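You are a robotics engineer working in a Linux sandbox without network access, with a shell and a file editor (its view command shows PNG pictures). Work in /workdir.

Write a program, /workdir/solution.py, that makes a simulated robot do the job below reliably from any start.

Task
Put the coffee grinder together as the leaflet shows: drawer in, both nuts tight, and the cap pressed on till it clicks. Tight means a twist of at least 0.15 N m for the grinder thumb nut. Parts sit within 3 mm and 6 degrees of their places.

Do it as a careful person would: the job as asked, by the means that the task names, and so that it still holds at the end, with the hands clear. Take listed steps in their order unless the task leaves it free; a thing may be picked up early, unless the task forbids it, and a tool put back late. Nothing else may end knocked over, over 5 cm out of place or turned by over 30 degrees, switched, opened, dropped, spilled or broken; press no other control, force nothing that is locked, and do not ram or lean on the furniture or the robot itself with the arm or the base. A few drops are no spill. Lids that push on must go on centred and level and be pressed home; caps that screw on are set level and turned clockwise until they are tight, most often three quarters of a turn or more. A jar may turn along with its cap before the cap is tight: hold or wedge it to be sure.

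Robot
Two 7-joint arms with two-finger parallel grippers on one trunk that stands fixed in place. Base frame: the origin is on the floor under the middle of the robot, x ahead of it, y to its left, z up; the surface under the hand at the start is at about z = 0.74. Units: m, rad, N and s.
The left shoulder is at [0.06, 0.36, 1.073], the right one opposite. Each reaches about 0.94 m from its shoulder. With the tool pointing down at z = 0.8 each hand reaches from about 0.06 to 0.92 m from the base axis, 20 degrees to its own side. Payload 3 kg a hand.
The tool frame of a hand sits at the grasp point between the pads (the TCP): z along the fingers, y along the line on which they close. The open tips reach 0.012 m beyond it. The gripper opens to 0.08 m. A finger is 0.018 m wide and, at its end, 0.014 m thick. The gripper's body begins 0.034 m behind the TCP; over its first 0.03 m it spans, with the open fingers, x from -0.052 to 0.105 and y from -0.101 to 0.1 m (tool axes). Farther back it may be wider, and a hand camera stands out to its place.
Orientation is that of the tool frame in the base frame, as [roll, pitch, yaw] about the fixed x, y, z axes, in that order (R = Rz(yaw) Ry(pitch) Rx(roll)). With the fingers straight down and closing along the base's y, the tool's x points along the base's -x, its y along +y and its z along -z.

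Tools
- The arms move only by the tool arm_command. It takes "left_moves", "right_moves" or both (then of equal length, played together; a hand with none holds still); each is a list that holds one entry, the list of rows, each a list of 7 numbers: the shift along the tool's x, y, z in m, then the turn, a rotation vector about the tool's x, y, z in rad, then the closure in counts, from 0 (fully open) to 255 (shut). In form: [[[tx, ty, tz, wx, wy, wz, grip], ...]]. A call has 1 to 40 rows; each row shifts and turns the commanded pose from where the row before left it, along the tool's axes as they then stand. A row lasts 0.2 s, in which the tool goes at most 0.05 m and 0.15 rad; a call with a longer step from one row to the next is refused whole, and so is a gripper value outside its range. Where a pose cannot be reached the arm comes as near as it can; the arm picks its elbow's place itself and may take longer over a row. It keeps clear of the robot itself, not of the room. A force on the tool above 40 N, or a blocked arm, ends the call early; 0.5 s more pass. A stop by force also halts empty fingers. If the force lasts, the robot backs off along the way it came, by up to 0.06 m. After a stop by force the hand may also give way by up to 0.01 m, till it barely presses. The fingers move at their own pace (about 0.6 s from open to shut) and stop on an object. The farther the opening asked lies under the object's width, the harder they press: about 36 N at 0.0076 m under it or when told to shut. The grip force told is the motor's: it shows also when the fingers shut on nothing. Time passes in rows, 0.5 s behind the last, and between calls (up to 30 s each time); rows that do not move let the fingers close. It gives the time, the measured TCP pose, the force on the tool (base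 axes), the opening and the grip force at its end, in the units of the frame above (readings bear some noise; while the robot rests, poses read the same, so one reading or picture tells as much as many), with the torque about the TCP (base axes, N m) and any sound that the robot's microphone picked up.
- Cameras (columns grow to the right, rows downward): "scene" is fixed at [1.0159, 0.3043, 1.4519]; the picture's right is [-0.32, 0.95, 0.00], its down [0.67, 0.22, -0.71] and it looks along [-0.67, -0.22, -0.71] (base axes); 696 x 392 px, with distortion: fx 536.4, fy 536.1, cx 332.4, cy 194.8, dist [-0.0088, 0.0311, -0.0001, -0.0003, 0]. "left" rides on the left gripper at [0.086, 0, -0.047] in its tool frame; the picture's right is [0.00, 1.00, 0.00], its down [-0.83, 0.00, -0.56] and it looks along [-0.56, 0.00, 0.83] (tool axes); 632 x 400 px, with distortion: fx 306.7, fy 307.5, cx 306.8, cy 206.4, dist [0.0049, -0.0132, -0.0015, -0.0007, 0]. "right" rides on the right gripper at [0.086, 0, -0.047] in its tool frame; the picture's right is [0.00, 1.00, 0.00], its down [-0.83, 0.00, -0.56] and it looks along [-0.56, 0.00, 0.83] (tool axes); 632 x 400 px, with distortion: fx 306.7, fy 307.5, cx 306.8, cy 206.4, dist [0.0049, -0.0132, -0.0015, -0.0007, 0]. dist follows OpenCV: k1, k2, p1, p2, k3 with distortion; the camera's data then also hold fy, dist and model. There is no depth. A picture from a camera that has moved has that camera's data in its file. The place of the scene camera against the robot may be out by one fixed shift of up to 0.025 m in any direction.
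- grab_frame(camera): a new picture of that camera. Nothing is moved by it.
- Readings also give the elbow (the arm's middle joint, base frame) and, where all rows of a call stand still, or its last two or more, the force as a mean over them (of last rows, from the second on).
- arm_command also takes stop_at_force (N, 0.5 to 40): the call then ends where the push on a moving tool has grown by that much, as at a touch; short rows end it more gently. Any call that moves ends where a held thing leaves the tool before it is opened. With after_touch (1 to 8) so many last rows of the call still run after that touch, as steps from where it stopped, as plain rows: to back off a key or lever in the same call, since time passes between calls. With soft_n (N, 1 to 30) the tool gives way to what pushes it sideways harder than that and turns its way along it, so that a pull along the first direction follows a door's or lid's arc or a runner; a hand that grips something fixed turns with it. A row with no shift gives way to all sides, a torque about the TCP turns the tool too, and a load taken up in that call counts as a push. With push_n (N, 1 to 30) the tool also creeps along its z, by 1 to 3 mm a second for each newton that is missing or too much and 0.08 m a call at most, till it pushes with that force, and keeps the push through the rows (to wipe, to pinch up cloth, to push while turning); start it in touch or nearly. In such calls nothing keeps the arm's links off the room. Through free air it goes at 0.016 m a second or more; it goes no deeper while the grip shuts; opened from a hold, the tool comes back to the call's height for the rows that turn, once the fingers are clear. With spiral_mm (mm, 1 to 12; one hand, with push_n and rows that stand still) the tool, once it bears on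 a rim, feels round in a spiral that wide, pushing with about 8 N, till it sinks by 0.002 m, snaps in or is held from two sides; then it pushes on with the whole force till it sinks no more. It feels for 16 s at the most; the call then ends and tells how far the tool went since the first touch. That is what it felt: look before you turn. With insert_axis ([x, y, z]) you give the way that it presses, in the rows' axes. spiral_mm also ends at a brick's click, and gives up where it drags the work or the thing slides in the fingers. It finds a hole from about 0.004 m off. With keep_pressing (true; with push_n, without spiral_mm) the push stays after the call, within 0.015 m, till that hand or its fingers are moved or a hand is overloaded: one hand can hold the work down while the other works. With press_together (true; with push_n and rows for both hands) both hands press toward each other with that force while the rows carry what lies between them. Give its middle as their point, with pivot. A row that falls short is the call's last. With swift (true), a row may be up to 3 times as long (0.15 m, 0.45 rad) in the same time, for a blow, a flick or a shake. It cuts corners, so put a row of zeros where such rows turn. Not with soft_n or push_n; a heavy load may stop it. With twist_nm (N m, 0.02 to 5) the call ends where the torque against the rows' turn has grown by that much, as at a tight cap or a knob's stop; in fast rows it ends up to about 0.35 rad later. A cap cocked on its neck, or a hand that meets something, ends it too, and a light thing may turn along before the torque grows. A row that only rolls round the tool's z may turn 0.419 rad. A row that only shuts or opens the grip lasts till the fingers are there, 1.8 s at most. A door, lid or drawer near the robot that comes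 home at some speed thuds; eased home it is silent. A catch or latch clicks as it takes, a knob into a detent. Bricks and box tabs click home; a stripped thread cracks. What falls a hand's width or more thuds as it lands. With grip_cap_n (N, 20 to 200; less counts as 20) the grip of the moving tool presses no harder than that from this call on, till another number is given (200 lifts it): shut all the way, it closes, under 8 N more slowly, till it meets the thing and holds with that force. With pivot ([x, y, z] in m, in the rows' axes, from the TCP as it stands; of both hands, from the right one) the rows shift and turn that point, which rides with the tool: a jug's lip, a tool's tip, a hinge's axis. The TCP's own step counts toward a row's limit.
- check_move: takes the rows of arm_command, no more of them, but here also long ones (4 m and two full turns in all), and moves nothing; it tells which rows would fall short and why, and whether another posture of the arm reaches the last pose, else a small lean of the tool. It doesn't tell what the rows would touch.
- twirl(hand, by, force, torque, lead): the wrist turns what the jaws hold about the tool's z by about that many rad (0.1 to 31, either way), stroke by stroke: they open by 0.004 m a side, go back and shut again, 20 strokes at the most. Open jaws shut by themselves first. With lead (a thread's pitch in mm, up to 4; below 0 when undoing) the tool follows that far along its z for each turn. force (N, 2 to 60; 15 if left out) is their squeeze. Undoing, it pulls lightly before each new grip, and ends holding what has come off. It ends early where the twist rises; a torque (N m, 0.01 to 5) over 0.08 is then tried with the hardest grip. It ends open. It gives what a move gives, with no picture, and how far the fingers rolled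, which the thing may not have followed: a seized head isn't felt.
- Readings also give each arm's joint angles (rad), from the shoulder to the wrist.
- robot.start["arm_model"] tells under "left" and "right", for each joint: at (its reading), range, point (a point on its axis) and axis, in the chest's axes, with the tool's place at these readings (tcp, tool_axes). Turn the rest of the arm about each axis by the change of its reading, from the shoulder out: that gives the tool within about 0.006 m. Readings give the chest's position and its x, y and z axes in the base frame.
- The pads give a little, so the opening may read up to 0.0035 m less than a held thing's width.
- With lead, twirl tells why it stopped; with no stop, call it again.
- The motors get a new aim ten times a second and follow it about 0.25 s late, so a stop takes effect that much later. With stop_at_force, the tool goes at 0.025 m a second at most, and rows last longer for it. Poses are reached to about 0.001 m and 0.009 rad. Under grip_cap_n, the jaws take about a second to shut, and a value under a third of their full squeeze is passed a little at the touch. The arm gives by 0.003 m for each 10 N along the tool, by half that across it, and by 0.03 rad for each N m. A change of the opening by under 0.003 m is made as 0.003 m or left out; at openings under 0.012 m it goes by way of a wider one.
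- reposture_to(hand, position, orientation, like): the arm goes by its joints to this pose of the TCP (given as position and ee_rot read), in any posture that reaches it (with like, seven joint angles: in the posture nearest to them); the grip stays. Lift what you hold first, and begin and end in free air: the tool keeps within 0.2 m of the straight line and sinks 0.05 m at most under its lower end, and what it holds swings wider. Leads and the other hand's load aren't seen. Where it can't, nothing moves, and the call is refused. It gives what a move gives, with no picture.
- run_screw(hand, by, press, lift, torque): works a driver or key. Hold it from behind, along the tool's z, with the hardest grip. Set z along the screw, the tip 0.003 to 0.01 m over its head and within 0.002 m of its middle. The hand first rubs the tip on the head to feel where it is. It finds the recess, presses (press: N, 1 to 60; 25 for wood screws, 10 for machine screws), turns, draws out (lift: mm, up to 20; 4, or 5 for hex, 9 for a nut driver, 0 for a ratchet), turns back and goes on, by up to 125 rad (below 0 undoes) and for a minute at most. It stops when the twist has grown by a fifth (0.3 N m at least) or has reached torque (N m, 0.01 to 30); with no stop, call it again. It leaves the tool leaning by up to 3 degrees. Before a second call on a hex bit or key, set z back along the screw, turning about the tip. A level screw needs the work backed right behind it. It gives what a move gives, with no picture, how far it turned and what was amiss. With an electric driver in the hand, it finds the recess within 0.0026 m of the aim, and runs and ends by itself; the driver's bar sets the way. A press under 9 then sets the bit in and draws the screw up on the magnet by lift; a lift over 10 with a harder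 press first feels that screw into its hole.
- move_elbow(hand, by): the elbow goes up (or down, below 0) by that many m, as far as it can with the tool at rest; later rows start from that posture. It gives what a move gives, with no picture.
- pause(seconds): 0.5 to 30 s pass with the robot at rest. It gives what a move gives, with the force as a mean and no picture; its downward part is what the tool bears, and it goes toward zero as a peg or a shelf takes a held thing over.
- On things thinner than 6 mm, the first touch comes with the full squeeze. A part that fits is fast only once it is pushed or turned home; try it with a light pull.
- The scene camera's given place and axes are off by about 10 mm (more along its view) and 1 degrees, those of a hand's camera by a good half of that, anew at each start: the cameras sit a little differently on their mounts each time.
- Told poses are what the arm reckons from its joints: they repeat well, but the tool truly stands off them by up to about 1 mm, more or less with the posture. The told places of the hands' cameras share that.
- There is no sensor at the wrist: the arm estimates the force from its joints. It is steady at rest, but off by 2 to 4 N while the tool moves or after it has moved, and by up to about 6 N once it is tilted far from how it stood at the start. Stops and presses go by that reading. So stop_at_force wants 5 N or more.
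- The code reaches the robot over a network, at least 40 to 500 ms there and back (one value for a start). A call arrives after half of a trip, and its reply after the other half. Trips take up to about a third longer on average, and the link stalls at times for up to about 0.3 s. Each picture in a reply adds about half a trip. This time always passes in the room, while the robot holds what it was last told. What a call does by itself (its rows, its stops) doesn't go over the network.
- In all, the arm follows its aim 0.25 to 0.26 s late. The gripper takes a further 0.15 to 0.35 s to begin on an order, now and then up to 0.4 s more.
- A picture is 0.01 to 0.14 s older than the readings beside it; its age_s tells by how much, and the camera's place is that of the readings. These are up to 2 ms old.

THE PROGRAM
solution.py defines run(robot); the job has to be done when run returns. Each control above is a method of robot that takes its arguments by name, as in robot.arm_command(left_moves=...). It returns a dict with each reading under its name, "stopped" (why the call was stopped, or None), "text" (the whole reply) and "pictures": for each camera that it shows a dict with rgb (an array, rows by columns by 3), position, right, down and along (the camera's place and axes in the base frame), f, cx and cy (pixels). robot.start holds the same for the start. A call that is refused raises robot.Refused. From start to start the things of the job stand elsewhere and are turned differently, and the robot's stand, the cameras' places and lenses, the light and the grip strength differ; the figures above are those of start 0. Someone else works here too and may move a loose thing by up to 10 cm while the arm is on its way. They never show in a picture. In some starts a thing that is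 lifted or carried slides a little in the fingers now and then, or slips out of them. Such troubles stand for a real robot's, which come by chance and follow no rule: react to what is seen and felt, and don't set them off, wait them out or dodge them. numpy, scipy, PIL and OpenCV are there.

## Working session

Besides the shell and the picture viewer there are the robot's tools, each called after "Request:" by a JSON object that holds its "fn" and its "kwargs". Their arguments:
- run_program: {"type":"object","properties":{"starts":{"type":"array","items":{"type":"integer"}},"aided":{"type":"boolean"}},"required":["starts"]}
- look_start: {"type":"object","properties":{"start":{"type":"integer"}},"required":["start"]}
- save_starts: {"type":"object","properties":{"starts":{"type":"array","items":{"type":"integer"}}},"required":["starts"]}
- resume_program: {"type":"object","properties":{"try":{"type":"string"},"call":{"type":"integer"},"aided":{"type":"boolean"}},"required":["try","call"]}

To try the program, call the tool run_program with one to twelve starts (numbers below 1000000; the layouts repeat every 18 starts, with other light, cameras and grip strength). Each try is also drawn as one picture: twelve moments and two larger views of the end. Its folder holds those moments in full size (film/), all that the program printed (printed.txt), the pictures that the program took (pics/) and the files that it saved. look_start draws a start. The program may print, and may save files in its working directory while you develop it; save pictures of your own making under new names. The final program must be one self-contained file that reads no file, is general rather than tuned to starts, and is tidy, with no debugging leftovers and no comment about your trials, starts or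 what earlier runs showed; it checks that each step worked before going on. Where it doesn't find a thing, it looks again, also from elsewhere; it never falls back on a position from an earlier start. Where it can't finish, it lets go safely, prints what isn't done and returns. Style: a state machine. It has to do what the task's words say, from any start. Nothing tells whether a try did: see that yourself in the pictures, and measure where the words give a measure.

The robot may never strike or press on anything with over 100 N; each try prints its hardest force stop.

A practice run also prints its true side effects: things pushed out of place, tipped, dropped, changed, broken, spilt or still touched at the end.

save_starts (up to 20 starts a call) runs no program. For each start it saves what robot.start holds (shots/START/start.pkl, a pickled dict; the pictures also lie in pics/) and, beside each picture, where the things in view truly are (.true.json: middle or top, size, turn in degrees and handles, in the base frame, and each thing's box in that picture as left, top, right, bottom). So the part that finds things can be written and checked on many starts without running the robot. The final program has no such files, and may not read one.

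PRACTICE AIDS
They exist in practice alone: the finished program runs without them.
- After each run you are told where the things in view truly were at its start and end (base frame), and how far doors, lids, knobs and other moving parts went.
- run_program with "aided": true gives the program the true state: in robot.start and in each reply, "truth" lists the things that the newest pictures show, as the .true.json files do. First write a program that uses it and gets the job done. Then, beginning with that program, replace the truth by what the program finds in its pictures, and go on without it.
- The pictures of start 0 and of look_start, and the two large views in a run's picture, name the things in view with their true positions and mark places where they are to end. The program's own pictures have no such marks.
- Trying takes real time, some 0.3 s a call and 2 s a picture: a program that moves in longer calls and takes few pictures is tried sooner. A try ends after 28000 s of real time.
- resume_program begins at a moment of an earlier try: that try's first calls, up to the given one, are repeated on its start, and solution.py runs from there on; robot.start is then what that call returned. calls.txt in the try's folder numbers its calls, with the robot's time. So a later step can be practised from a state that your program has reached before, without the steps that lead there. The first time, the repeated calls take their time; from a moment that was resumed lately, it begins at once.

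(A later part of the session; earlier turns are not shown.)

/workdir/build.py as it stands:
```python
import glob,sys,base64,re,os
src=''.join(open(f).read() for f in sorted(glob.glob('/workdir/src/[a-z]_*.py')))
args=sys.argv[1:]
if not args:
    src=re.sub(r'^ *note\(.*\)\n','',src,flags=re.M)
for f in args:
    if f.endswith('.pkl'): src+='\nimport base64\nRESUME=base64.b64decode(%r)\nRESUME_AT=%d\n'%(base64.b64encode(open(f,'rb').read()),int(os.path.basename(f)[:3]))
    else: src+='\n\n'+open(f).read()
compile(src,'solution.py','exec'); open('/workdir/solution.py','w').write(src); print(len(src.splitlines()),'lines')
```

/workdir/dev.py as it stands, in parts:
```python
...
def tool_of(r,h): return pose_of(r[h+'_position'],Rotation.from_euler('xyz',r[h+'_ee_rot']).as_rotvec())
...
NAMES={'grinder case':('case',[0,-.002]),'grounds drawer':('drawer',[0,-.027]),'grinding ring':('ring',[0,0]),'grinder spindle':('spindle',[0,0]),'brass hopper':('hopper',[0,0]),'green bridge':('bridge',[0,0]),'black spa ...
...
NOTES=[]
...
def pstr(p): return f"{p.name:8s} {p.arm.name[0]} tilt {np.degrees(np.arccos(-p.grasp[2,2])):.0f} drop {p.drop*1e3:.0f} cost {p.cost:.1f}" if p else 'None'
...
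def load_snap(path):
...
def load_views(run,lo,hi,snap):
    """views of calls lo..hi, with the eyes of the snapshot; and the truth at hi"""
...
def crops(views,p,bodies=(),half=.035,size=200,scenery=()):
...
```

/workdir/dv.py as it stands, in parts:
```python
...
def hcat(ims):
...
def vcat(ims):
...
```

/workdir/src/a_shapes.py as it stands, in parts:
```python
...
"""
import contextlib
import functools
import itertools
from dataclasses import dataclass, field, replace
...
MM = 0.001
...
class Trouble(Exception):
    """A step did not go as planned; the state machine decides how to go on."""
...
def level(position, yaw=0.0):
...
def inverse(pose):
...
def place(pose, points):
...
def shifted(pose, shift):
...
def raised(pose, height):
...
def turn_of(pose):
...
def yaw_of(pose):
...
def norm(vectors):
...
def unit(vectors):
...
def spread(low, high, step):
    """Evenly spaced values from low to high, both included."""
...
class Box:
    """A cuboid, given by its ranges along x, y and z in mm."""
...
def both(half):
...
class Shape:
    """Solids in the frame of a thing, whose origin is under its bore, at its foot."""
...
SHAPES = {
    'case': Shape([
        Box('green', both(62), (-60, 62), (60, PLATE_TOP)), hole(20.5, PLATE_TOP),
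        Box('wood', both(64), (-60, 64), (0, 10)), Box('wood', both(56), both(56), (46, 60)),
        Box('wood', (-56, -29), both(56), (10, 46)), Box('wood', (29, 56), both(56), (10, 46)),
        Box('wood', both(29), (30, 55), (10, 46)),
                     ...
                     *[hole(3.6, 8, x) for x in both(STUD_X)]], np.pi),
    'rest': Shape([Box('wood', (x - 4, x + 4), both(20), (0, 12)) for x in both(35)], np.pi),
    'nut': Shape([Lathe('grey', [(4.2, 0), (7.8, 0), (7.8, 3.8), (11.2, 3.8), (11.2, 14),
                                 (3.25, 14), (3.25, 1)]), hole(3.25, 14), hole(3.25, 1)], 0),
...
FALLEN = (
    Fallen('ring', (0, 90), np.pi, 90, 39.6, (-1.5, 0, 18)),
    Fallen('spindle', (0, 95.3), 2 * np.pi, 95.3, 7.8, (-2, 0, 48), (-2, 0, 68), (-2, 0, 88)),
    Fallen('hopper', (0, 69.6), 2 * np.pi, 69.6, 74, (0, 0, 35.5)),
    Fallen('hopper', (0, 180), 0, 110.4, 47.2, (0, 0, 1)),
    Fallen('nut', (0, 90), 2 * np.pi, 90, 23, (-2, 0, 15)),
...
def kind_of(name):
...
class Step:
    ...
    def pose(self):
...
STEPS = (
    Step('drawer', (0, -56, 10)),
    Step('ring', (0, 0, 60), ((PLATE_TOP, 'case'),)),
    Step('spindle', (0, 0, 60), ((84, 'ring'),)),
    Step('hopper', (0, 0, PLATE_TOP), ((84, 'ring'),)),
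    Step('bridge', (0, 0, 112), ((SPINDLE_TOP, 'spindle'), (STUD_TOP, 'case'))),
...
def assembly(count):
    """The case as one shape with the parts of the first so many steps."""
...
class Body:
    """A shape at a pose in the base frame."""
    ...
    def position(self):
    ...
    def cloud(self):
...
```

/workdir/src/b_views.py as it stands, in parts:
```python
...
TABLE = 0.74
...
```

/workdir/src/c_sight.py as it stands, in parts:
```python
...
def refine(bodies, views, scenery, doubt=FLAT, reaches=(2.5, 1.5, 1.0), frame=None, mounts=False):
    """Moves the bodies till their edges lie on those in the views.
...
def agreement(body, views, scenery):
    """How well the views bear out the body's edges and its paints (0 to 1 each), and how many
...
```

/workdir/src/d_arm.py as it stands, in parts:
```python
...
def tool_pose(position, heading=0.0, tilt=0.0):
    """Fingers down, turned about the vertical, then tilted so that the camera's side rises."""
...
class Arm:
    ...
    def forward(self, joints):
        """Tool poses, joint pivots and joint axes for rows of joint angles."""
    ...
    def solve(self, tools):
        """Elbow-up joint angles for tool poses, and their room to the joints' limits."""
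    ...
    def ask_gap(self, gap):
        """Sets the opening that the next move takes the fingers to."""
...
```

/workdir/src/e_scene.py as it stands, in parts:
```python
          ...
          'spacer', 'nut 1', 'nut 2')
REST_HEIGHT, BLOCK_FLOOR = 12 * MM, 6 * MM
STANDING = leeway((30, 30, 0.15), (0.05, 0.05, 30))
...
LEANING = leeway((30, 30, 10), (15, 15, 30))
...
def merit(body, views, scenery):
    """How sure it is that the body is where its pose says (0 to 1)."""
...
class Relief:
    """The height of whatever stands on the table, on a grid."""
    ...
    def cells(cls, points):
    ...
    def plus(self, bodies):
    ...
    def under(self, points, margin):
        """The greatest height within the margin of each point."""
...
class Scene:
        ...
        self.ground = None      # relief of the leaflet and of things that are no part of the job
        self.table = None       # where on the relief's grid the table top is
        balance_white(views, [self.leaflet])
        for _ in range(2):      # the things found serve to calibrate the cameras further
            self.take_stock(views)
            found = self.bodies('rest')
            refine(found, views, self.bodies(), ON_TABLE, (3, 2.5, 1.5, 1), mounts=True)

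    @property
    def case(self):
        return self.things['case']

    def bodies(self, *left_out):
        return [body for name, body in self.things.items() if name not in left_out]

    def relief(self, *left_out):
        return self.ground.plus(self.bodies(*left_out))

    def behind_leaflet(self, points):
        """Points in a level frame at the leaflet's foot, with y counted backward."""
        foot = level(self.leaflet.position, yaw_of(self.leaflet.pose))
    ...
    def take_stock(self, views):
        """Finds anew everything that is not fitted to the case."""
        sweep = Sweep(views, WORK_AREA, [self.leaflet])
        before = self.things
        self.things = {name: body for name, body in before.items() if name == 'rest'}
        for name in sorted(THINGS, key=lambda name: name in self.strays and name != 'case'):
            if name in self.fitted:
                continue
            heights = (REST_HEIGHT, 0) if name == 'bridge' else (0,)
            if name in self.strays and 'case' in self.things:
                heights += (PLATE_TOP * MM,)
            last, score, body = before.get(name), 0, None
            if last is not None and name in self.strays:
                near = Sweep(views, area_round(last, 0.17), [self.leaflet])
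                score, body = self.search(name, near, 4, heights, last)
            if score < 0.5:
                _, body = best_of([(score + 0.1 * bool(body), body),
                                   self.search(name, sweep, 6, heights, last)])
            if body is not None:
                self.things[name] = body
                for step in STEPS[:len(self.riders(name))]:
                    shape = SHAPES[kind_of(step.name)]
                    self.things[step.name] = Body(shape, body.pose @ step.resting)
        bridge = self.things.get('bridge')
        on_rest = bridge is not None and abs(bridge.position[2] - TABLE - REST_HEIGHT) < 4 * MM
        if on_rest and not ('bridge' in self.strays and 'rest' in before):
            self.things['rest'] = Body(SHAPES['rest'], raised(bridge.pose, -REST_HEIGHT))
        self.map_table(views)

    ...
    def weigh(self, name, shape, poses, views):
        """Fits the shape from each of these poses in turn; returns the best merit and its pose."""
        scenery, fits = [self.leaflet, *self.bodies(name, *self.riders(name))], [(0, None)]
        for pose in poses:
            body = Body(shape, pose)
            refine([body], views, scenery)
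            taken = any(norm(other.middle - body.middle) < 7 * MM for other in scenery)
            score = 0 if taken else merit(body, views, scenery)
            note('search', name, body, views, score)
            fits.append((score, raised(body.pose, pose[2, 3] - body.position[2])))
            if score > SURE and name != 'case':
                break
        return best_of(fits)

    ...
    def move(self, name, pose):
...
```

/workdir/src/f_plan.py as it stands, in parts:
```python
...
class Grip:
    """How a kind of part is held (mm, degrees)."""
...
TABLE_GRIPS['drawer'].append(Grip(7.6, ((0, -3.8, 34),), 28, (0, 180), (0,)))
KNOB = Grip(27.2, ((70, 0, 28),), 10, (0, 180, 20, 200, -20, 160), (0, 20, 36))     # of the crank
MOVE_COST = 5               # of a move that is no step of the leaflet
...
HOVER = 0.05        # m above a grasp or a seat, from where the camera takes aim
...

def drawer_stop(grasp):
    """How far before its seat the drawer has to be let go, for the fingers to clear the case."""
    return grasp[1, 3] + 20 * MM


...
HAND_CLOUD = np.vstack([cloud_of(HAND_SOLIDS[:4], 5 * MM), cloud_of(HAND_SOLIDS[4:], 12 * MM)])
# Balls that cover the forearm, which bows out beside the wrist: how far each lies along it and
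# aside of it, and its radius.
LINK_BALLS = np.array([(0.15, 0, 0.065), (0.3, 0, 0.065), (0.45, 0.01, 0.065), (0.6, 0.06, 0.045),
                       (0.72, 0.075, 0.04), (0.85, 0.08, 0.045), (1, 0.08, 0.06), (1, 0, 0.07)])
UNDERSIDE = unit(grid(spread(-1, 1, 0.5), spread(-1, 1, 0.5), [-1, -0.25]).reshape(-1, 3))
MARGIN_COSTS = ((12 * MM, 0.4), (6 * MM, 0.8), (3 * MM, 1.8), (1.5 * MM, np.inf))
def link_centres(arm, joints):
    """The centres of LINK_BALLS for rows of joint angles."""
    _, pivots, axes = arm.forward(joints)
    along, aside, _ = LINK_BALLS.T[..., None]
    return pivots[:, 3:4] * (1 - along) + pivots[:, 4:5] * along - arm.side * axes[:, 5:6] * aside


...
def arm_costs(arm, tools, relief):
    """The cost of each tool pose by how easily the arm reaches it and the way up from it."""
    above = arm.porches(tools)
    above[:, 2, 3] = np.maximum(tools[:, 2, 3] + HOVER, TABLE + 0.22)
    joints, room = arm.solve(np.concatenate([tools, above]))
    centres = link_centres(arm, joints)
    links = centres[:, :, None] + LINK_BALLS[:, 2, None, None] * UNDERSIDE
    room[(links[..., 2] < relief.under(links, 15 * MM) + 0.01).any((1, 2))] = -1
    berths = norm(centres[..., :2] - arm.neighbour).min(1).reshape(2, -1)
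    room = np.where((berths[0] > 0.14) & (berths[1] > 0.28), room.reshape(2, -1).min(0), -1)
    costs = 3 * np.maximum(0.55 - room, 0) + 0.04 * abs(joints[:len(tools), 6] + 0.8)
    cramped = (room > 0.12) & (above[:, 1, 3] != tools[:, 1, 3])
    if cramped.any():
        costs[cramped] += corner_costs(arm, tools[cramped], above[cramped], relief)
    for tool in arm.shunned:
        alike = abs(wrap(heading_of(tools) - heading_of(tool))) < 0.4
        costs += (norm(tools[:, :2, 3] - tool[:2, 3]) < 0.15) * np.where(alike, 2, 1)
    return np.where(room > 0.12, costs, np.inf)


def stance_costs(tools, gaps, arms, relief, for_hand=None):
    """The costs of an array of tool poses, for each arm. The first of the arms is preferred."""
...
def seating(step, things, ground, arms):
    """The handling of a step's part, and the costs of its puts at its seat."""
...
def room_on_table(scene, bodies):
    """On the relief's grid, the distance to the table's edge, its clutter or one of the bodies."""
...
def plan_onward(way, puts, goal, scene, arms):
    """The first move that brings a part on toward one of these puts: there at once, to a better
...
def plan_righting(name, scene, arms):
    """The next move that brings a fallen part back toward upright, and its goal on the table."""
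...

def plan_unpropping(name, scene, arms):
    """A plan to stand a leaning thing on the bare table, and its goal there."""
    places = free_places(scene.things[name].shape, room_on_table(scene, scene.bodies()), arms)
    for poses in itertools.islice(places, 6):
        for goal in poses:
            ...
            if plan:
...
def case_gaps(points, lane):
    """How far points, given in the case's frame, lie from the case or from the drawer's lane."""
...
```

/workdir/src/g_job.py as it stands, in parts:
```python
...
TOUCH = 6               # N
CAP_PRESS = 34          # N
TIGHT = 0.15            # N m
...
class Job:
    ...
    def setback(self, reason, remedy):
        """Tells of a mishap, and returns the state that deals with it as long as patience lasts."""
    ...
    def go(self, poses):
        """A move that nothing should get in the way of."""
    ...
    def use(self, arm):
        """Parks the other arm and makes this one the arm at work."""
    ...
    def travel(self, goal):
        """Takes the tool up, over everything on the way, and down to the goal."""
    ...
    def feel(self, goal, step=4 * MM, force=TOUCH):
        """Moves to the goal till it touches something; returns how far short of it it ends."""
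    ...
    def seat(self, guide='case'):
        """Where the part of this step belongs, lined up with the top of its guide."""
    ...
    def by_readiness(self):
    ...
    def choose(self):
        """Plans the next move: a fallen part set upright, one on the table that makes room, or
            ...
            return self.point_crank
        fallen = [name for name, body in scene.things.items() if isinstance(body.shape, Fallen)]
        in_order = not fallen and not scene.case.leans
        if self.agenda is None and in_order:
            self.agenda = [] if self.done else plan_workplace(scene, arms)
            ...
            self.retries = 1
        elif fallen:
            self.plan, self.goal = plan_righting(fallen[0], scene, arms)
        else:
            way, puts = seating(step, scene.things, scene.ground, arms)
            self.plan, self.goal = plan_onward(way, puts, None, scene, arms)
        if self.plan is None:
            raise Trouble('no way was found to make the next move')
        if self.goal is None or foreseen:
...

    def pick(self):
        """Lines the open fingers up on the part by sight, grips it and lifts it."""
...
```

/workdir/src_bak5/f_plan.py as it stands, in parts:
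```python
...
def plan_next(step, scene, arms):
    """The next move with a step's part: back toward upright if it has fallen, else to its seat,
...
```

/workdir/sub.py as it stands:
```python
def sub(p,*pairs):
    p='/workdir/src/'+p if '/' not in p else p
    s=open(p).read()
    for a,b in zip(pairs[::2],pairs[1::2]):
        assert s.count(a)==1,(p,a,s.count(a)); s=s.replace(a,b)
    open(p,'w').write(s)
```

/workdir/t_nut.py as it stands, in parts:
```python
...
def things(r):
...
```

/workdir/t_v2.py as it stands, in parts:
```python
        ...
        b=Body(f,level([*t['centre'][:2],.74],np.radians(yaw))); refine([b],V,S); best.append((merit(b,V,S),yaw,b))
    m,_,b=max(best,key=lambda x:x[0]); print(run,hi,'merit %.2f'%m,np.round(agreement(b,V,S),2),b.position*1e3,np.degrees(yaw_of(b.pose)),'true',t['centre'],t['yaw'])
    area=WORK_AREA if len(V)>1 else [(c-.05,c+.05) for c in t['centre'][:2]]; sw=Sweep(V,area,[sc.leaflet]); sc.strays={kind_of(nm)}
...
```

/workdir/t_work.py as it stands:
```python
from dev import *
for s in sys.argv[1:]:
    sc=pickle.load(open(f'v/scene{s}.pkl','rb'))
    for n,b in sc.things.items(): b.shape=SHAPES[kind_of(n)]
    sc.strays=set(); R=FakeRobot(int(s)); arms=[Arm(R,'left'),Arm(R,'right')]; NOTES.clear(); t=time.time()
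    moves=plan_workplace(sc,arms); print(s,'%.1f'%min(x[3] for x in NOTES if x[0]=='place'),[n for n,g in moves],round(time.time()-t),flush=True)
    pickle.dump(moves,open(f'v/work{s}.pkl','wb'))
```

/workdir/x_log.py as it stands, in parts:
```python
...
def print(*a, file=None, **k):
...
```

```bash
cd /workdir; ./lg 028_start9 124 131 | cut -c1-220; cat > t_d.py <<'E'
from dev import *
ims=[]
for run,lo,hi,snap,name in (('028_start24',368,395,'395_choose','cap'),('028_start14',152,180,'180_choose','bridge'),('028_start16',160,188,'188_choose','bridge'),('028_start9',332,357,'357_choose','spacer'),('028_start3',159,188,'188_choose','spindle')):
    sc,arms,views,T=load_views(run,lo,hi,snap); b=sc.things[name]
    print(run,name,b.middle*1e3,'tilt',np.degrees(np.arccos(b.pose[2,2])).round(),'fallen',isinstance(b.shape,Fallen) and FALLEN.index(b.shape),'merit %.2f'%merit(b,views,sc.bodies()),'in case frame',place(inverse(sc.case.pose),b.middle)*1e3,[ (t['centre'],t.get('tilt'),t['yaw']) for t in T if NAMES.get(t['name'],[0])[0]==name][:1])
    ims.append(hcat(crops(views,b.middle,[b],.09,230)[:5]))
cv2.imwrite('v/a.png',vcat(ims))
E
OMP_NUM_THREADS=1 python3 t_d.py
```

```text
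125 feel short -0.4 [0.5 1.1 -0.7] gap 19.8 z 177.6
125 == check spindle t 252.1 real 1115
126 fit case 0.69 [470.4 102.5 740.6 0 0 26.5] | [0.5 0.7 -1.1] tilt 0 dyaw -0.5
126 fit spindle 0.81 [470.6 102.5 800 0.1 0.1 26.5] | [0.3 -0.5 0.] tilt 0
126 CHECK spindle False [0.1 -0.1 -0.6 0.1 0.1 0.]
126 CHECK spindle False [0.1 -0.1 -0.6 0.1 0.1 0.]
126 == choose spindle t 252.1 real 1117
126 == pick hopper t 252.1 real 1117
126 plan right tilt 42 tip 0 drop 8 cost 6.8 
128 fit hopper 0.85 [861.2 25.5 740 0 0 7.9] | [0.8 0.5 0.] tilt 0
128 shift [-1.4 -0.9 0.]
129 text: the right forearm leant on something, up to 35 N stopped in row 1 (right hand): the arm was blocked (forearm on something outside); the commanded pose is now the measured one
129 !!!! hopper: the move was stopped: stopped in row 1 (right hand): the arm was blocked (forearm on something outside); the commanded pose is now the measured one
129 == recover hopper t 260.4 real 1135
130 feel short -0.8 [1.1 0.8 -2.] gap 80.0 z 145.8
130 == survey hopper t 263.2 real 1140
028_start24 cap [530.34 -93.92 748.94] tilt 0.0 fallen 9 merit 0.67 in case frame [-74.09   6.75   8.94] [([0.53, -0.093, 0.749], 88, 146.0)]
028_start14 bridge [371.98 -52.92 744.02] tilt 0.0 fallen False merit 0.80 in case frame [ 98.   -15.87   4.  ] [([0.373, -0.053, 0.744], 0, 116.0)]
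028_start16 bridge [ 326.2  -141.53  744.02] tilt 0.0 fallen False merit 0.37 in case frame [194.84  56.01   4.04] [([0.327, -0.14, 0.748], 0, 132.0)]
028_start9 spacer [504.82 114.65 820.94] tilt 0.0 fallen 6 merit 0.55 in case frame [37.12 -4.66 80.94] []
028_start3 spindle [ 924.1  -333.81  752.93] tilt 0.0 fallen 1 merit 0.49 in case frame [-376.12 -371.99   12.42] [([0.574, 0.126, 0.009], 96, -24.0)]
```

View /workdir/v/a.png

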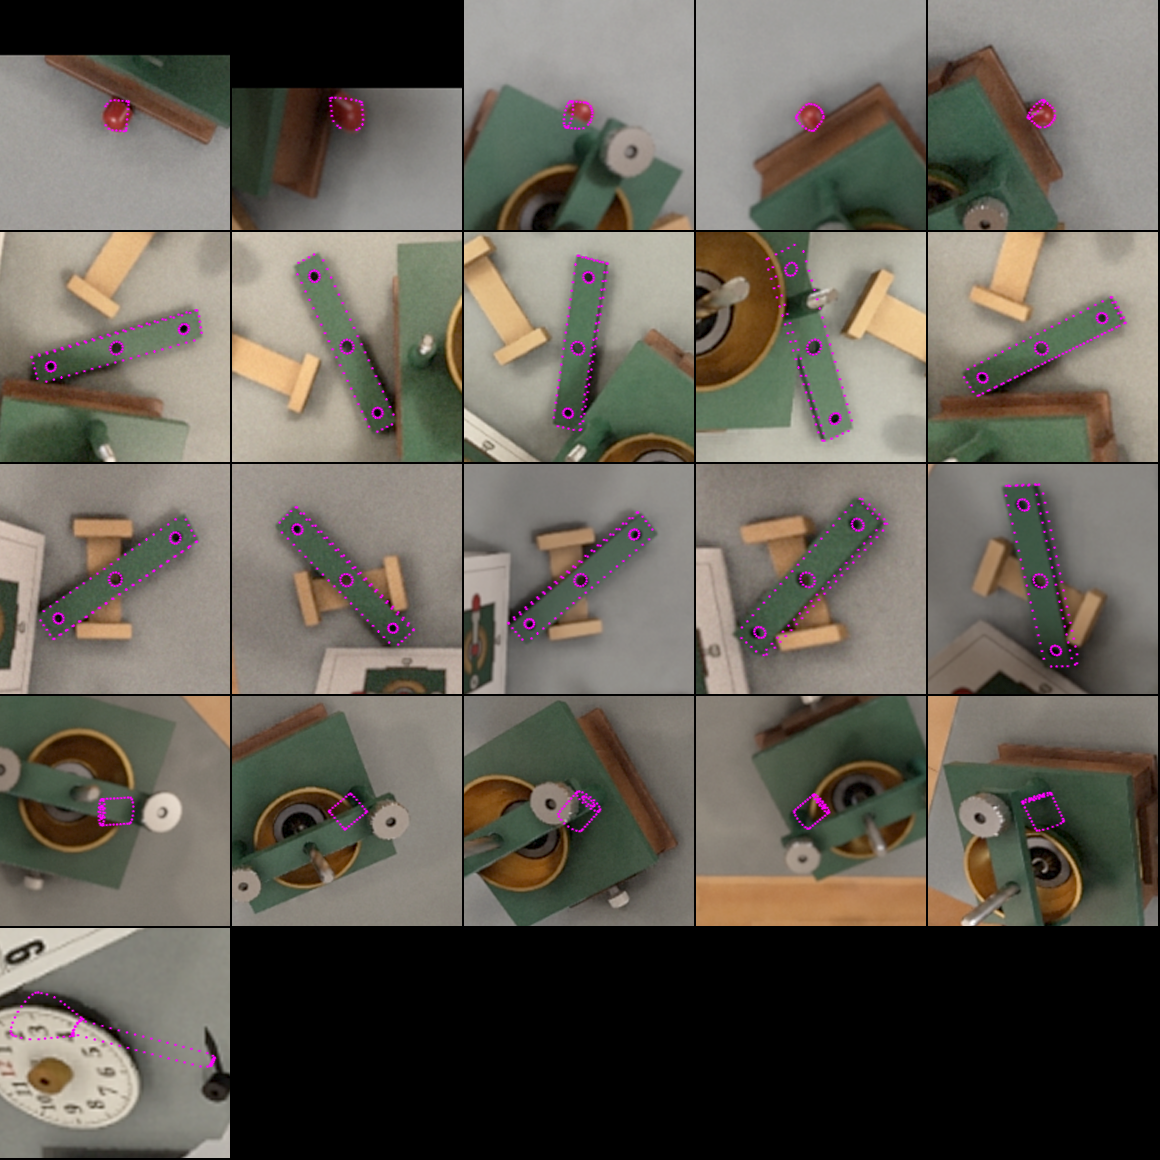

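```bash
cd /workdir; cat > t_9.py <<'E'
from dev import *
C=pickle.load(open('runs/028_start9/calls.pkl','rb')); sc,arms,d=load_snap('runs/028_start9/snaps/126_pick.pkl'); a=arms[1]
for i in (125,126,127,128,129):
    n,k,r=C[i]
    if n=='grab_frame': continue
    q=np.array(r['right_joint angles']); T,piv,ax=a.forward(q[None]); print(i+1,n,q,np.array(r['right_position']),np.degrees(r['right_ee_rot']).round(),'elbow',r['right_elbow'])
    print('  pivots',piv[0,[2,3,4,6]].round(3).tolist())
    c=link_centres(a,q[None])[0]; L=place(inverse(sc.leaflet.pose),c); print('  to leaflet frame',L.round(3).tolist())
    qs,room=a.solve(tool_of(r,'right')[None]); print('  planned',qs[0],a.forward(qs)[1][0,3])
print(sc.leaflet.pose.round(2))
print(C[128][2]['text'][-700:])
E
OMP_NUM_THREADS=1 python3 t_9.py | cut -c1-300 | grep -v "^truth"; ls runs/028_start9/film | head -20; head -c 600 runs/028_start9/calls.txt
```

```text
127 arm_command [ 0.31  1.29  0.22  0.9  -0.62  0.26 -2.68] [0.86 0.03 0.83] [-180.  -42.   21.] elbow [0.3649, -0.2441, 1.0821]
  pivots [[0.349, -0.267, 1.159], [0.365, -0.243, 1.081], [0.689, -0.082, 0.929], [0.796, 0.002, 0.902]]
  to leaflet frame [[-0.195, 0.095, 0.313], [-0.147, 0.105, 0.281], [-0.104, 0.119, 0.243], [-0.088, 0.152, 0.181], [-0.058, 0.166, 0.146], [-0.019, 0.177, 0.116], [0.03, 0.186, 0.084], [0.081, 0.148, 0.133]]
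  planned [ 0.48  1.27 -0.06  0.94 -0.06  0.2  -2.98] [ 0.35 -0.21  1.09]
129 arm_command [ 0.3   1.29  0.22  0.89 -0.62  0.27 -2.68] [0.86 0.02 0.83] [-180.  -42.   21.] elbow [0.365, -0.2451, 1.082]
  pivots [[0.35, -0.269, 1.159], [0.365, -0.245, 1.081], [0.693, -0.086, 0.934], [0.801, -0.002, 0.908]]
  to leaflet frame [[-0.194, 0.094, 0.315], [-0.145, 0.104, 0.284], [-0.102, 0.118, 0.246], [-0.084, 0.151, 0.184], [-0.055, 0.166, 0.15], [-0.015, 0.176, 0.12], [0.034, 0.186, 0.089], [0.084, 0.148, 0.139]]
  planned [ 0.48  1.27 -0.06  0.93 -0.06  0.21 -2.97] [ 0.35 -0.22  1.09]
130 arm_command [ 0.28  1.17  0.24  0.98 -0.62  0.3  -2.68] [0.86 0.02 0.89] [-180.  -42.   21.] elbow [0.364, -0.2509, 1.1221]
  pivots [[0.34, -0.278, 1.195], [0.364, -0.251, 1.121], [0.693, -0.086, 0.985], [0.801, -0.003, 0.959]]
  to leaflet frame [[-0.196, 0.111, 0.353], [-0.146, 0.122, 0.323], [-0.103, 0.138, 0.287], [-0.085, 0.172, 0.226], [-0.055, 0.188, 0.192], [-0.015, 0.2, 0.163], [0.034, 0.211, 0.133], [0.085, 0.173, 0.183]]
  planned [ 0.48  1.14 -0.06  1.03 -0.07  0.24 -2.98] [ 0.35 -0.22  1.13]
[[ 1.   -0.    0.    0.61]
 [ 0.    0.86 -0.5  -0.14]
 [ 0.    0.5   0.86  0.74]
 [ 0.    0.    0.    1.  ]]
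on: [0.8635, 0.022, 0.835]
right_ee_rot: [-3.14, -0.738, 0.368]
right_wrist_force: [0.4, 1.2, -1.2]
right_moment: [0.07, 0.13, -0.01]
right_finger_gap: 0.08
right_grip_force: 0.1
right_joint angles: [0.305, 1.295, 0.22, 0.887, -0.62, 0.267, -2.684]
right_elbow: [0.365, -0.2451, 1.082]
right joints allow a turn about the tool's z of: [5.585, -1.047]
the right forearm leant on something, up to 35 N
chest position: [0.0, -0.0002, 1.0729]
chest axes: [[1.0, 0.0, -0.0001], [0.0, 1.0, 0.0], [0.0001, 0.0, 1.0]]
hardest press of base, trunk or arm so far: 33 N
stops so far: 1
stopped in row 1 (right hand): the arm was blocked (forearm on something outside); the commanded pose is now the measured one
00_0s.png
01_36s.png
02_103s.png
03_171s.png
04_243s.png
05_378s.png
06_534s.png
07_766s.png
08_1028s.png
09_1297s.png
10_1555s.png
11_1739s.png
1 1.3 s arm_command
2 2.4 s arm_command
3 6.4 s arm_command
4 9.9 s arm_command
5 10.0 s grab_frame
6 13.2 s arm_command
7 13.4 s grab_frame
8 18.7 s arm_command
9 18.8 s grab_frame
10 22.2 s arm_command
11 22.3 s grab_frame
12 23.8 s move_elbow
13 30.2 s arm_command
14 31.5 s move_elbow
15 36.4 s arm_command
16 36.5 s grab_frame
17 37.5 s move_elbow
18 40.8 s arm_command
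19 40.9 s grab_frame
20 42.2 s move_elbow
21 45.6 s arm_command
22 45.8 s grab_frame
23 49.1 s arm_command
24 49.3 s grab_frame
25 50.3 s move_elbow
26 56.0 s arm_command
27 56.1 s grab_frame
28 59.4 s arm_command
29 59.6 s g
```

```bash
cd /workdir; cat > t_el.py <<'E'
from dev import *
import os
for run in sorted(glob.glob('runs/02[2-8]*')):
    S=sorted(glob.glob(run+'/snaps/*choose.pkl'))
    if not S or not os.path.exists(run+'/calls.pkl'): continue
    try: sc,arms,d=load_snap(S[0]); C=pickle.load(open(run+'/calls.pkl','rb'))
    except Exception as e: continue
    a=arms[1]; I=[i for i,c in enumerate(C) if c and 'right_joint angles' in c[2]]; Q=np.array([C[i][2]['right_joint angles'] for i in I]); T,piv,ax=a.forward(Q); tree=cKDTree(sc.leaflet.cloud)
    dd=np.min([tree.query(piv[:,3]+s*ax[:,3])[0] for s in(-.06,0,.06)],0); k=dd.argmin()
    fore=(tree.query(link_centres(a,Q))[0]-LINK_BALLS[:,-1]).min(1)
    qs,room=a.solve(T); dev=norm(a.forward(qs)[1][:,3]-piv[:,3]); low=piv[:,3,2]<1.2
    print(run[5:],'elbow %.0f at %d, fore %.0f, elbow dev when low %.0f'%(dd[k]*1e3,I[k]+1,fore.min()*1e3,dev[low].max()*1e3 if low.any() else 0))
E
OMP_NUM_THREADS=1 python3 t_el.py
```

```text
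022_start54 elbow 313 at 11, fore 201, elbow dev when low 0
022_start55 elbow 322 at 10, fore 201, elbow dev when low 0
022_start75 elbow 185 at 46, fore 32, elbow dev when low 47
025_start2 elbow 264 at 108, fore 156, elbow dev when low 0
025_start6 elbow 211 at 294, fore 107, elbow dev when low 0
025_start7 elbow 148 at 380, fore 103, elbow dev when low 41
025_start8 elbow 142 at 113, fore 98, elbow dev when low 34
026_start56 elbow 131 at 118, fore 23, elbow dev when low 96
026_start58 elbow 344 at 10, fore 200, elbow dev when low 0
026_start62 elbow 103 at 495, fore 27, elbow dev when low 53
026_start64 elbow 187 at 128, fore 106, elbow dev when low 50
026_start68 elbow 243 at 107, fore 144, elbow dev when low 0
026_start70 elbow 147 at 296, fore 139, elbow dev when low 35
027_start77 elbow 293 at 224, fore 110, elbow dev when low 0
027_start78 elbow 210 at 130, fore 164, elbow dev when low 44
027_start81 elbow 124 at 421, fore 110, elbow dev when low 35
027_start83 elbow 197 at 195, fore 75, elbow dev when low 0
027_start84 elbow 149 at 117, fore 56, elbow dev when low 26
027_start86 elbow 311 at 11, fore 200, elbow dev when low 0
028_start11 elbow 95 at 173, fore 50, elbow dev when low 43
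028_start14 elbow 291 at 234, fore 200, elbow dev when low 0
028_start16 elbow 171 at 134, fore 107, elbow dev when low 22
028_start24 elbow 217 at 148, fore 157, elbow dev when low 34
028_start3 elbow 130 at 106, fore 114, elbow dev when low 40
028_start9 elbow 58 at 206, fore 30, elbow dev when low 38
```

```bash
cd /workdir; cat > /tmp/e4.py <<'E'
from sub import sub
sub('a_shapes.py', '''    'rest': Shape([Box('wood', (x - 4, x + 4), both(20), (0, 12)) for x in both(35)], np.pi),
''', '''    'rest': Shape([Box('wood', both(31), both(12), (0, 4)),
                   *[Box('wood', (x - 4, x + 4), both(20), (0, 12)) for x in both(35)]], np.pi),
''', 'import contextlib\n', 'import contextlib\nimport copy\n')
sub('e_scene.py', '''REST_HEIGHT, BLOCK_FLOOR = 12 * MM, 6 * MM''', '''REST_HEIGHT, REST_FLOOR, BLOCK_FLOOR = 12 * MM, 4 * MM, 6 * MM''',
'''            if name in self.strays and 'case' in self.things:
''', '''            if name in self.strays and name == 'bridge':
                heights += (REST_FLOOR,)
            if name in self.strays and 'case' in self.things:
''')
sub('f_plan.py', '''# Balls that cover the forearm, which bows out beside the wrist: how far each lies along it and
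# aside of it, and its radius.
LINK_BALLS = np.array([(0.15, 0, 0.065), (0.3, 0, 0.065), (0.45, 0.01, 0.065), (0.6, 0.06, 0.045),
                       (0.72, 0.075, 0.04), (0.85, 0.08, 0.045), (1, 0.08, 0.06), (1, 0, 0.07)])
''', '''# Balls that cover the elbow and the forearm, which bows out beside the wrist: how far each lies
# along the forearm, the elbow's axis and the wrist's axis, and its radius.
LINK_BALLS = np.array([
    (0, -0.06, 0, 0.08), (0, 0.06, 0, 0.08), (0.15, 0, 0, 0.065), (0.3, 0, 0, 0.065),
    (0.45, 0, 0.01, 0.065), (0.6, 0, 0.06, 0.045), (0.72, 0, 0.075, 0.04), (0.85, 0, 0.08, 0.045),
    (1, 0, 0.08, 0.06), (1, 0, 0, 0.07)])
''', '''    along, aside, _ = LINK_BALLS.T[..., None]
    return pivots[:, 3:4] * (1 - along) + pivots[:, 4:5] * along - arm.side * axes[:, 5:6] * aside
''', '''    along, across, aside, _ = LINK_BALLS.T[..., None]
    return (pivots[:, 3:4] * (1 - along) + pivots[:, 4:5] * along
            + axes[:, 3:4] * across - arm.side * axes[:, 5:6] * aside)
''', 'LINK_BALLS[:, 2, None, None]', 'LINK_BALLS[:, 3, None, None]',
'''KNOB = Grip''', '''TABLE_GRIPS['bridge'].append(Grip(20, tuple((x, 0, 6) for x in (20, -20, 32, -32, 44, -44)), 1.2,
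                                  (0, 180), (-12, 0, 20, 35)))
KNOB = Grip''',
'''def plan_unpropping(name''', '''def plan_next(scene, arms):
    """The move that is due, and its goal if that is on the table: a fallen part is set upright,
    else the part of the next step is brought on toward its seat."""
    if scene.fallen:
        return plan_righting(scene.fallen[0], scene, arms)
    way, puts = seating(STEPS[len(scene.fitted)], scene.things, scene.ground, arms)
    return plan_onward(way, puts, None, scene, arms)


def shoves(scene, arms):
    """Ways to push the case over the bare table with open fingers, the shortest first: the arm,
    the tool's pose at the case's wall, and the shift."""
    case, loose = scene.case, scene.bodies('case', *scene.fitted)
    room, low = room_on_table(scene, loose), scene.ground.plus(loose)
    whole = Body(assembly(len(scene.fitted)), case.pose)
    foot = whole.cloud[whole.cloud[:, 2] < TABLE + 0.04][::5]
    covered = scene.ground.plus([whole])
    pushes = np.array([tool_pose((-0.071, aside, height), *np.radians(angles))
                       for aside in (0, 0.012, -0.012) for height in (0.033, 0.045)
                       for angles in ((180, 35), (180, 50), (0, -25), (0, -35))])
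    for length, quarter in itertools.product((0.04, 0.07, 0.1, 0.13), range(4)):
        face = level(case.position, yaw_of(case.pose) + quarter * np.pi / 2)
        way, tools = face[:3, 0], face @ pushes
        swept = foot + np.multiply.outer(spread(0, length + 0.01, 0.01), way)[:, None]
        if room[Relief.cells(swept[covered.under(swept, 6 * MM) == np.float32(TABLE)])].min() < MM:
            continue
        stages = np.array([shifted(tools, share * way) for share in spread(0, length, 0.02)])
        costs = (stance_costs(shifted(tools, -SHOVE_ROOM * way), (SHOVE_GAP,), arms, scene.relief())
                 + stance_costs(tools, (SHOVE_GAP,), arms, low, scene.relief())
                 + stance_costs(stages, (SHOVE_GAP,), arms, low).max(1))
        which, push = np.unravel_index(costs.argmin(), costs.shape)
        if np.isfinite(costs.min()):
            yield arms[which], tools[push], length * way


def plan_shove(scene, arms):
    """The first push on the case after which the next move can be made and the seats that are
    still empty can be reached; or None."""
    for arm, tool, shift in shoves(scene, arms):
        later = copy.copy(scene)
        later.things = {name: copy.copy(body) for name, body in scene.things.items()}
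        later.move('case', shifted(scene.case.pose, shift))
        things, puts = dict(later.things), []
        for step in STEPS[len(scene.fitted):]:
            things[step.name] = Body(SHAPES[kind_of(step.name)], later.case.pose @ step.pose)
            puts.append(seating(step, things, scene.ground, arms)[1].min())
        if np.isfinite(sum(puts)) and plan_next(later, arms)[0] is not None:
            return arm, tool, shift
    return None


def plan_unpropping(name''',
'''

def drawer_stop(grasp):''', '''SHOVE_GAP = 0.07            # of the fingers that push the case,
SHOVE_ROOM = 0.02           # which come down this far before its wall


def drawer_stop(grasp):''')
sub('e_scene.py', '''    def bodies(self, *left_out):''', '''    @property
    def fallen(self):
        return [name for name, body in self.things.items() if isinstance(body.shape, Fallen)]

    def bodies(self, *left_out):''')
sub('g_job.py', '''        fallen = [name for name, body in scene.things.items() if isinstance(body.shape, Fallen)]
        in_order = not fallen and not scene.case.leans
''', '''        in_order = not scene.fallen and not scene.case.leans
''', '''        elif fallen:
            self.plan, self.goal = plan_righting(fallen[0], scene, arms)
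        else:
            way, puts = seating(step, scene.things, scene.ground, arms)
            self.plan, self.goal = plan_onward(way, puts, None, scene, arms)
        if self.plan is None:
''', '''        else:
            self.plan, self.goal = plan_next(scene, arms)
            if self.plan is None:
                return self.setback('there is no room to take the part', self.shove_case)
        if self.plan is None:
''', '''    def pick(self):''', '''    def shove_case(self):
        """Pushes the case a little way off, to make room for the hand."""
        shove = plan_shove(self.scene, self.by_readiness())
        if shove is None:
            raise Trouble('no way was found to make room')
        arm, tool, shift = shove
        back = -SHOVE_ROOM * unit(shift)
        self.use(arm)
        arm.ask_gap(SHOVE_GAP)
        self.travel(raised(shifted(tool, back), HOVER))
        if self.feel(shifted(tool, back), 5 * MM) > 5 * MM:
            raise Trouble('the fingers met something beside the case')
        short = self.feel(shifted(tool, shift), 3 * MM, SHOVE)
        self.scene.move('case', shifted(self.scene.case.pose, shift - short * unit(shift)))
        self.go([shifted(arm.aim, back), raised(shifted(arm.aim, back), HOVER)])
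        return self.survey

    def pick(self):''',
'''CAP_PRESS = 34 ''', '''SHOVE = 20              # N
CAP_PRESS = 34 ''')
E
PYTHONPATH=/workdir python3 /tmp/e4.py; cat > t_sh.py <<'E'
from dev import *
for run,lo,hi,snap,name in (('028_start24',368,395,'395_choose','cap'),('028_start14',152,180,'180_choose','bridge'),('028_start16',160,188,'188_choose','bridge'),('027_start78',0,0,'144_choose',None)):
    sc,arms,views,T=load_views(run,lo,hi,snap)
    if run=='028_start16':
        sc0,_,_=load_snap(f'runs/{run}/snaps/148_choose.pkl'); sc.things=sc0.things; sc.take_stock(views); b=sc.things[name]; print(b.middle*1e3,merit(b,views,sc.bodies()))
    t=time.time(); p,g=plan_next(sc,arms); print(run,pstr(p),g is not None and g[:3,3],'%.0fs'%(time.time()-t))
    for a,tool,shift in shoves(sc,arms): print('   ',a.name,'tilt %.0f'%np.degrees(np.arcsin(tool[2,0])),place(inverse(sc.case.pose),tool[:3,3])*1e3,shift*1e3)
    t=time.time(); s=plan_shove(sc,arms); print('  ->',s and s[2],'%.0fs'%(time.time()-t))
E
OMP_NUM_THREADS=1 timeout 570 python3 t_sh.py
```

```text
028_start24 None False 4s
    right tilt 50 [-12.  71.  45.] [-36.61  16.12   0.  ]
    right tilt 50 [-12.  71.  45.] [-64.06  28.22   0.  ]
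    right tilt 50 [-12.  71.  45.] [-91.52  40.31   0.  ]
    right tilt 50 [-12.  71.  45.] [-118.97   52.4     0.  ]
  -> [-0.06  0.03  0.  ] 5s
028_start14 bridge   r tilt 20 drop 0 cost 1.6 [0.49 0.12 0.74] 2s
    left tilt -35 [ 12.01 -71.    45.  ] [  1.44 -39.97  -0.  ]
    left tilt -35 [ 12.01 -71.    45.  ] [  2.53 -69.95  -0.  ]
    left tilt -35 [ 12.01 -71.    45.  ] [  3.61 -99.93  -0.  ]
    left tilt -35 [ 12.01 -71.    45.  ] [   4.69 -129.92   -0.  ]
  -> [ 0.   -0.04 -0.  ] 2s
[ 326.23 -141.51  744.02] 0.37603161671887814
028_start16 bridge   l tilt 0 drop 0 cost 3.1 [ 0.29 -0.02  0.74] 1s
    left tilt 50 [ -0.   -71.01  32.98] [  4.38 -39.76  -0.  ]
    left tilt 50 [ -0.   -71.01  32.98] [  7.66 -69.58  -0.  ]
    left tilt 50 [ -0.   -71.01  32.98] [ 10.94 -99.4   -0.  ]
    left tilt 50 [ -0.   -71.01  32.98] [  14.22 -129.22   -0.  ]
  -> [ 0.   -0.04 -0.  ] 3s
027_start78 None False 2s
    right tilt 50 [-12.01 -70.99  45.01] [ 31.53 -24.61  -0.  ]
    right tilt 50 [-12.01  71.01  44.99] [-31.53  24.61   0.  ]
    right tilt 50 [-12.01  71.01  44.99] [-55.19  43.06   0.  ]
    right tilt 50 [-12.01  71.01  44.99] [-78.84  61.52   0.  ]
    right tilt 50 [-12.01  71.01  44.99] [-102.49   79.98    0.  ]
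  -> [ 0.03 -0.02 -0.  ] 1s
```

```bash
cd /workdir; cat > /tmp/e5.py <<'E'
from sub import sub
sub('f_plan.py', '''    whole = Body(assembly(len(scene.fitted)), case.pose)
    foot = whole.cloud[whole.cloud[:, 2] < TABLE + 0.04][::5]
    covered = scene.ground.plus([whole])
''', '''    cloud = assembly(len(scene.fitted)).cloud
    foot = place(case.pose, cloud[cloud[:, 2] < 0.04][::5])
''', '''        if room[Relief.cells(swept[covered.under(swept, 6 * MM) == np.float32(TABLE)])].min() < MM:
            continue
''', '''        ahead = swept[case_gaps(place(inverse(case.pose), swept), lane=False) > 4 * MM]
        if room[Relief.cells(ahead)].min() < MM:
            continue
''')
sub('e_scene.py', '''            taken = any(norm(other.middle - body.middle) < 7 * MM for other in scenery)
''', '''            taken = any(norm(other.middle - body.middle) < 7 * MM
                        for other in scenery if other.shape is not SHAPES['rest'])
''')
E
PYTHONPATH=/workdir python3 /tmp/e5.py; (OMP_NUM_THREADS=1 timeout 1500 python3 - 6 0 1 2 3 4 5 7 8 9 10 11 12 13 14 15 16 17 < t_work.py > v/w1.txt 2>&1 &) ; OMP_NUM_THREADS=1 timeout 570 python3 t_sh.py | grep -v "^    "; sleep 240; cat v/w1.txt
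```

```text
028_start24 None False 3s
  -> [-0.06  0.03  0.  ] 5s
028_start14 bridge   r tilt 20 drop 0 cost 1.6 [0.49 0.12 0.74] 2s
  -> None 0s
[ 326.23 -141.51  744.02] 0.37603161671887814
028_start16 bridge   l tilt 0 drop 0 cost 3.1 [ 0.29 -0.02  0.74] 1s
  -> [ 0.   -0.04 -0.  ] 2s
027_start78 None False 1s
  -> [ 0.03 -0.02 -0.  ] 1s
6 41.0 ['ring', 'nut 2', 'case'] 59
0 21.2 ['case'] 3
1 31.8 ['cap', 'case'] 42
2 26.8 [] 20
3 35.8 ['drawer', 'cap', 'case'] 43
4 23.1 [] 7
5 23.2 ['case'] 6
7 28.3 ['nut 2', 'case'] 25
8 31.3 ['case'] 40
```

```bash
cd /workdir; cat > t_16.py <<'E'
from dev import *
run='028_start16'; sc,arms,views,T=load_views(run,160,188,'188_choose')
sc0,_,_=load_snap(f'runs/{run}/snaps/148_choose.pkl'); sc.things=sc0.things; sc.take_stock(views)
for n in NOTES:
    if n[0]=='search' and n[1]=='bridge': print('%.2f'%n[4],n[2].middle*1e3,np.degrees(turn_of(n[2].pose)))
print(sc.strays)
b=Body(SHAPES['bridge'],level((.3262,-.1415,.744),yaw_of(sc.things['bridge'].pose))); refine([b],views,sc.bodies('bridge'),LEANING); print(b.middle*1e3,merit(b,views,sc.bodies('bridge')),agreement(b,views,sc.bodies('bridge')))
E
OMP_NUM_THREADS=1 python3 t_16.py
```

```text
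0.04 [ 327.64 -151.99  755.73] [ 0.    0.   -1.44]
0.34 [ 328.2  -138.3   754.28] [ -0.     0.   128.81]
0.20 [ 321.12 -127.63  755.43] [ -0.    -0.   132.42]
0.18 [ 342.47 -151.5   755.51] [  0.    -0.   131.96]
0.11 [ 308.97 -114.32  755.48] [  0.    -0.   132.15]
0.79 [ 326.23 -141.51  747.59] [  0.    -0.   131.99]
{'ring', 'bridge'}
[ 326.41 -141.3   748.23] 0.8085988905113162 (np.float64(0.8688595153453292), np.float64(0.9306439950651143), 961)
```

```bash
cd /workdir; cat > /tmp/e6.py <<'E'
from sub import sub
sub('e_scene.py', '''            fits.append((score, raised(body.pose, pose[2, 3] - body.position[2])))
''', '''            to_ground = min((other[2, 3] - body.position[2] for other in poses), key=abs)
            fits.append((score, raised(body.pose, to_ground)))
''')
E
PYTHONPATH=/workdir python3 /tmp/e6.py; OMP_NUM_THREADS=1 timeout 570 python3 t_sh.py | grep -v "^    "; cat v/w1.txt | tail -9
```

```text
028_start24 None False 4s
  -> [-0.06  0.03  0.  ] 6s
028_start14 bridge   r tilt 20 drop 0 cost 1.6 [0.49 0.12 0.74] 1s
  -> None 0s
[ 326.23 -141.51  748.02] 0.7936996575542535
028_start16 bridge   r tilt 35 drop 0 cost 2.6 [0.42 0.08 0.74] 1s
  -> [ 0.   -0.04 -0.  ] 2s
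027_start78 None False 2s
  -> [ 0.03 -0.02 -0.  ] 1s
9 36.9 ['drawer', 'nut 2', 'case'] 83
10 27.8 ['nut 1', 'case'] 17
11 26.9 ['cap', 'case'] 17
12 21.0 ['case'] 4
13 14.5 [] 2
14 22.9 ['case'] 9
15 24.5 ['case'] 26
16 20.9 [] 2
17 24.8 ['case'] 11
```

```bash
cd /workdir; python3 build.py x_log.py runs/028_start24/snaps/395_choose.pkl; ls runs/028_start16/snaps | tr '\n' ' ' | cut -c 380-600
```

```text
2711 lines
pkl 188_recover.pkl 215_choose.pkl 215_recover.pkl 243_choose.pkl 243_recover.pkl 270_choose.pkl 270_recover.pkl 299_choose.pkl 299_recover.pkl 325_choose.pkl 325_recover.pkl 354_choose.pkl 354_recover.pkl 380_choose.pkl 
```

Request:
{"fn": "resume_program", "kwargs": {"try": "028_start24", "call": 395, "aided": true}}

```text
start 24: the program ran to its end; ended at 1011 s after 85 calls; force stops 0; side effects: none; picture: runs/029_start24/film.png
truly, at the start (base frame, m): grinder case middle [0.361, -0.126, 0.805], turned -98.0 degrees; grounds drawer middle [0.659, -0.035, 0.758], turned 23.0 degrees; grinding ring middle [0.382, -0.006, 0.752], turned 93.0 degrees; grinder spindle middle [0.599, -0.201, 0.798], turned -154.0 degrees; brass hopper middle [0.753, -0.226, 0.758], turned -103.0 degrees; green bridge middle [0.376, -0.24, 0.756], turned -170.0 degrees; black spacer middle [0.533, -0.063, 0.75], turned -164.0 degrees; grinder crank middle [0.521, -0.011, 0.759], turned -1.0 degrees; grinder thumb nut middle [0.516, 0.032, 0.747], turned -96.0 degrees; grinder thumb nut middle [0.255, -0.336, 0.747], turned 10.0 degrees; red dome cap middle [0.574, -0.058, 0.748], turned -96.0 degrees; grinder leaflet middle [0.51, -0.394, 0.873], turned 180.0 degrees; box leaflet middle [0.58, -0.606, 0.873], turned 0.0 degrees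; spindle block middle [0.599, -0.201, 0.75], turned -154.0 degrees; bridge rest middle [0.376, -0.24, 0.746], turned -170.0 degrees
truly, at the end (base frame, m): grinder case middle [0.435, -0.133, 0.805], turned -114.0 degrees; grounds drawer middle [0.407, -0.121, 0.768], turned -114.0 degrees; grinding ring middle [0.433, -0.131, 0.812], turned 113.0 degrees; grinder spindle middle [0.433, -0.132, 0.853], turned -96.0 degrees; brass hopper middle [0.434, -0.132, 0.83], turned -95.0 degrees; green bridge middle [0.432, -0.131, 0.856], turned -114.0 degrees; black spacer middle [0.432, -0.132, 0.87], turned -124.0 degrees; grinder crank middle [0.417, -0.168, 0.896], turned -114.0 degrees; grinder thumb nut middle [0.453, -0.086, 0.867], turned -114.0 degrees; grinder thumb nut middle [0.413, -0.178, 0.867], turned -81.0 degrees; red dome cap middle [0.432, -0.134, 0.905], turned 42.0 degrees; box leaflet middle [0.58, -0.606, 0.873], turned 0.0 degrees
cap: there is no room to take the part
cap: the cap has to be set right on the table first
cap: the cap lies otherwise than it did
cap: the cap has to be set right on the table first
cap: the cap lies otherwise than it did
cap: the cap has to be set right on the table first
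```

```bash
cd /workdir; python3 fin.py 029_start24 | tail -11 | grep "crank\|cap"; ./lg 029_start24 395 470 | grep -a "feel\|!!!\|plan\|fit cap" | cut -c1-140 | head -40; python3 build.py x_log.py runs/028_start16/snaps/188_recover.pkl
```

```text
   grinder crank [ 39.3  -0.2 156.5] tilt 5 dyaw 0.0 
   red dome cap [  2.1  -0.3 165.5] tilt 2 dyaw 156.0 
395 !!!! cap: there is no room to take the part
397 feel short 0.7 [-0.7 -1.3 1.8] gap 70.0 z 46.1
398 feel short 2.5 [5.8 -3.4 0.5] gap 70.0 z 47.9
423 !!!! cap: the cap has to be set right on the table first
423 plan left tilt 42 tip 0 drop 0 cost 1.2 [530 -4. 740 0 0 0.]
425 fit cap 0.60 [530.9 -92.7 740 0 0 -9.8] | [-1. -0.3 1.] tilt 88
425 !!!! cap: the cap lies otherwise than it did
425 !!!! cap: the cap has to be set right on the table first
425 plan left tilt 40 tip 0 drop 0 cost 3.8 [530 -4. 740 0 0 90.]
427 fit cap~9 0.47 [530.1 -92.7 740 0 0 156.7] | [-0.1 -0.3 0.] tilt 88 dyaw -10.7
427 !!!! cap: the cap lies otherwise than it did
427 !!!! cap: the cap has to be set right on the table first
427 plan left tilt 47 tip 72 drop 0 cost 4.0 [614. -40 740 0 0 0.]
429 fit cap~9 0.75 [530.7 -92.3 740.1 0 0 56.6] | [-0.7 -0.7 -0.] tilt 88 dyaw 89.4
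431 feel short -0.6 [-0.8 -1.6 1.7] gap 31.7 z 16.3
432 fit cap~9 0.58 [530.6 -91.9 740.1 0 0 56.4] | [-0.6 -1.1 -0.1] tilt 88 dyaw 89.6
438 feel short 0.3 [0.1 -1. 0.3] gap 16.4 z 26.0
439 feel short 1.0 [0 -0.5 1.9] gap 16.4 z 22.0
442 fit cap 0.95 [614.8 -37.5 740 0 0 -60.1] | [-0.8 -1.5 -0.] tilt 0
442 plan left tilt -0 tip 0 drop 0 cost 1.2 
445 fit cap 0.90 [614.9 -38.4 740.1 0 0 -53.6] | [-0.9 -0.6 -0.1] tilt 0
447 feel short -0.1 [1.1 -0.1 -1.1] gap 32.4 z 13.6
448 fit cap 0.89 [614.9 -38.4 740.1 0 0 -50.5] | [-1. -0.5 -0.1] tilt 0
454 feel short 0.2 [0.5 0.5 0.3] gap 17.3 z 184.2
456 feel short -0.1 [-0.4 1.1 0.] gap 17.3 z 180.1
457 feel short 0.5 [-1.1 0.3 -0.7] gap 17.3 z 173.1
459 feel short -0.1 [-0.9 -0.4 -1.2] gap 24.3 z 203.2
462 feel short 2.3 [0.2 0.5 3.3] gap 0.0 z 186.0
463 feel short 22.8 STOP [-1.1 1.1 3.4] gap 0.0 z 184.8
466 fit cap 0.93 [432.6 -133.4 897.6 -0.1 0 -113.7] | [-0.6 -0.5 -0.6] tilt 2
470 feel short -0.2 [0.2 0.2 0.3] gap 46.0 z 168.8
2711 lines
```

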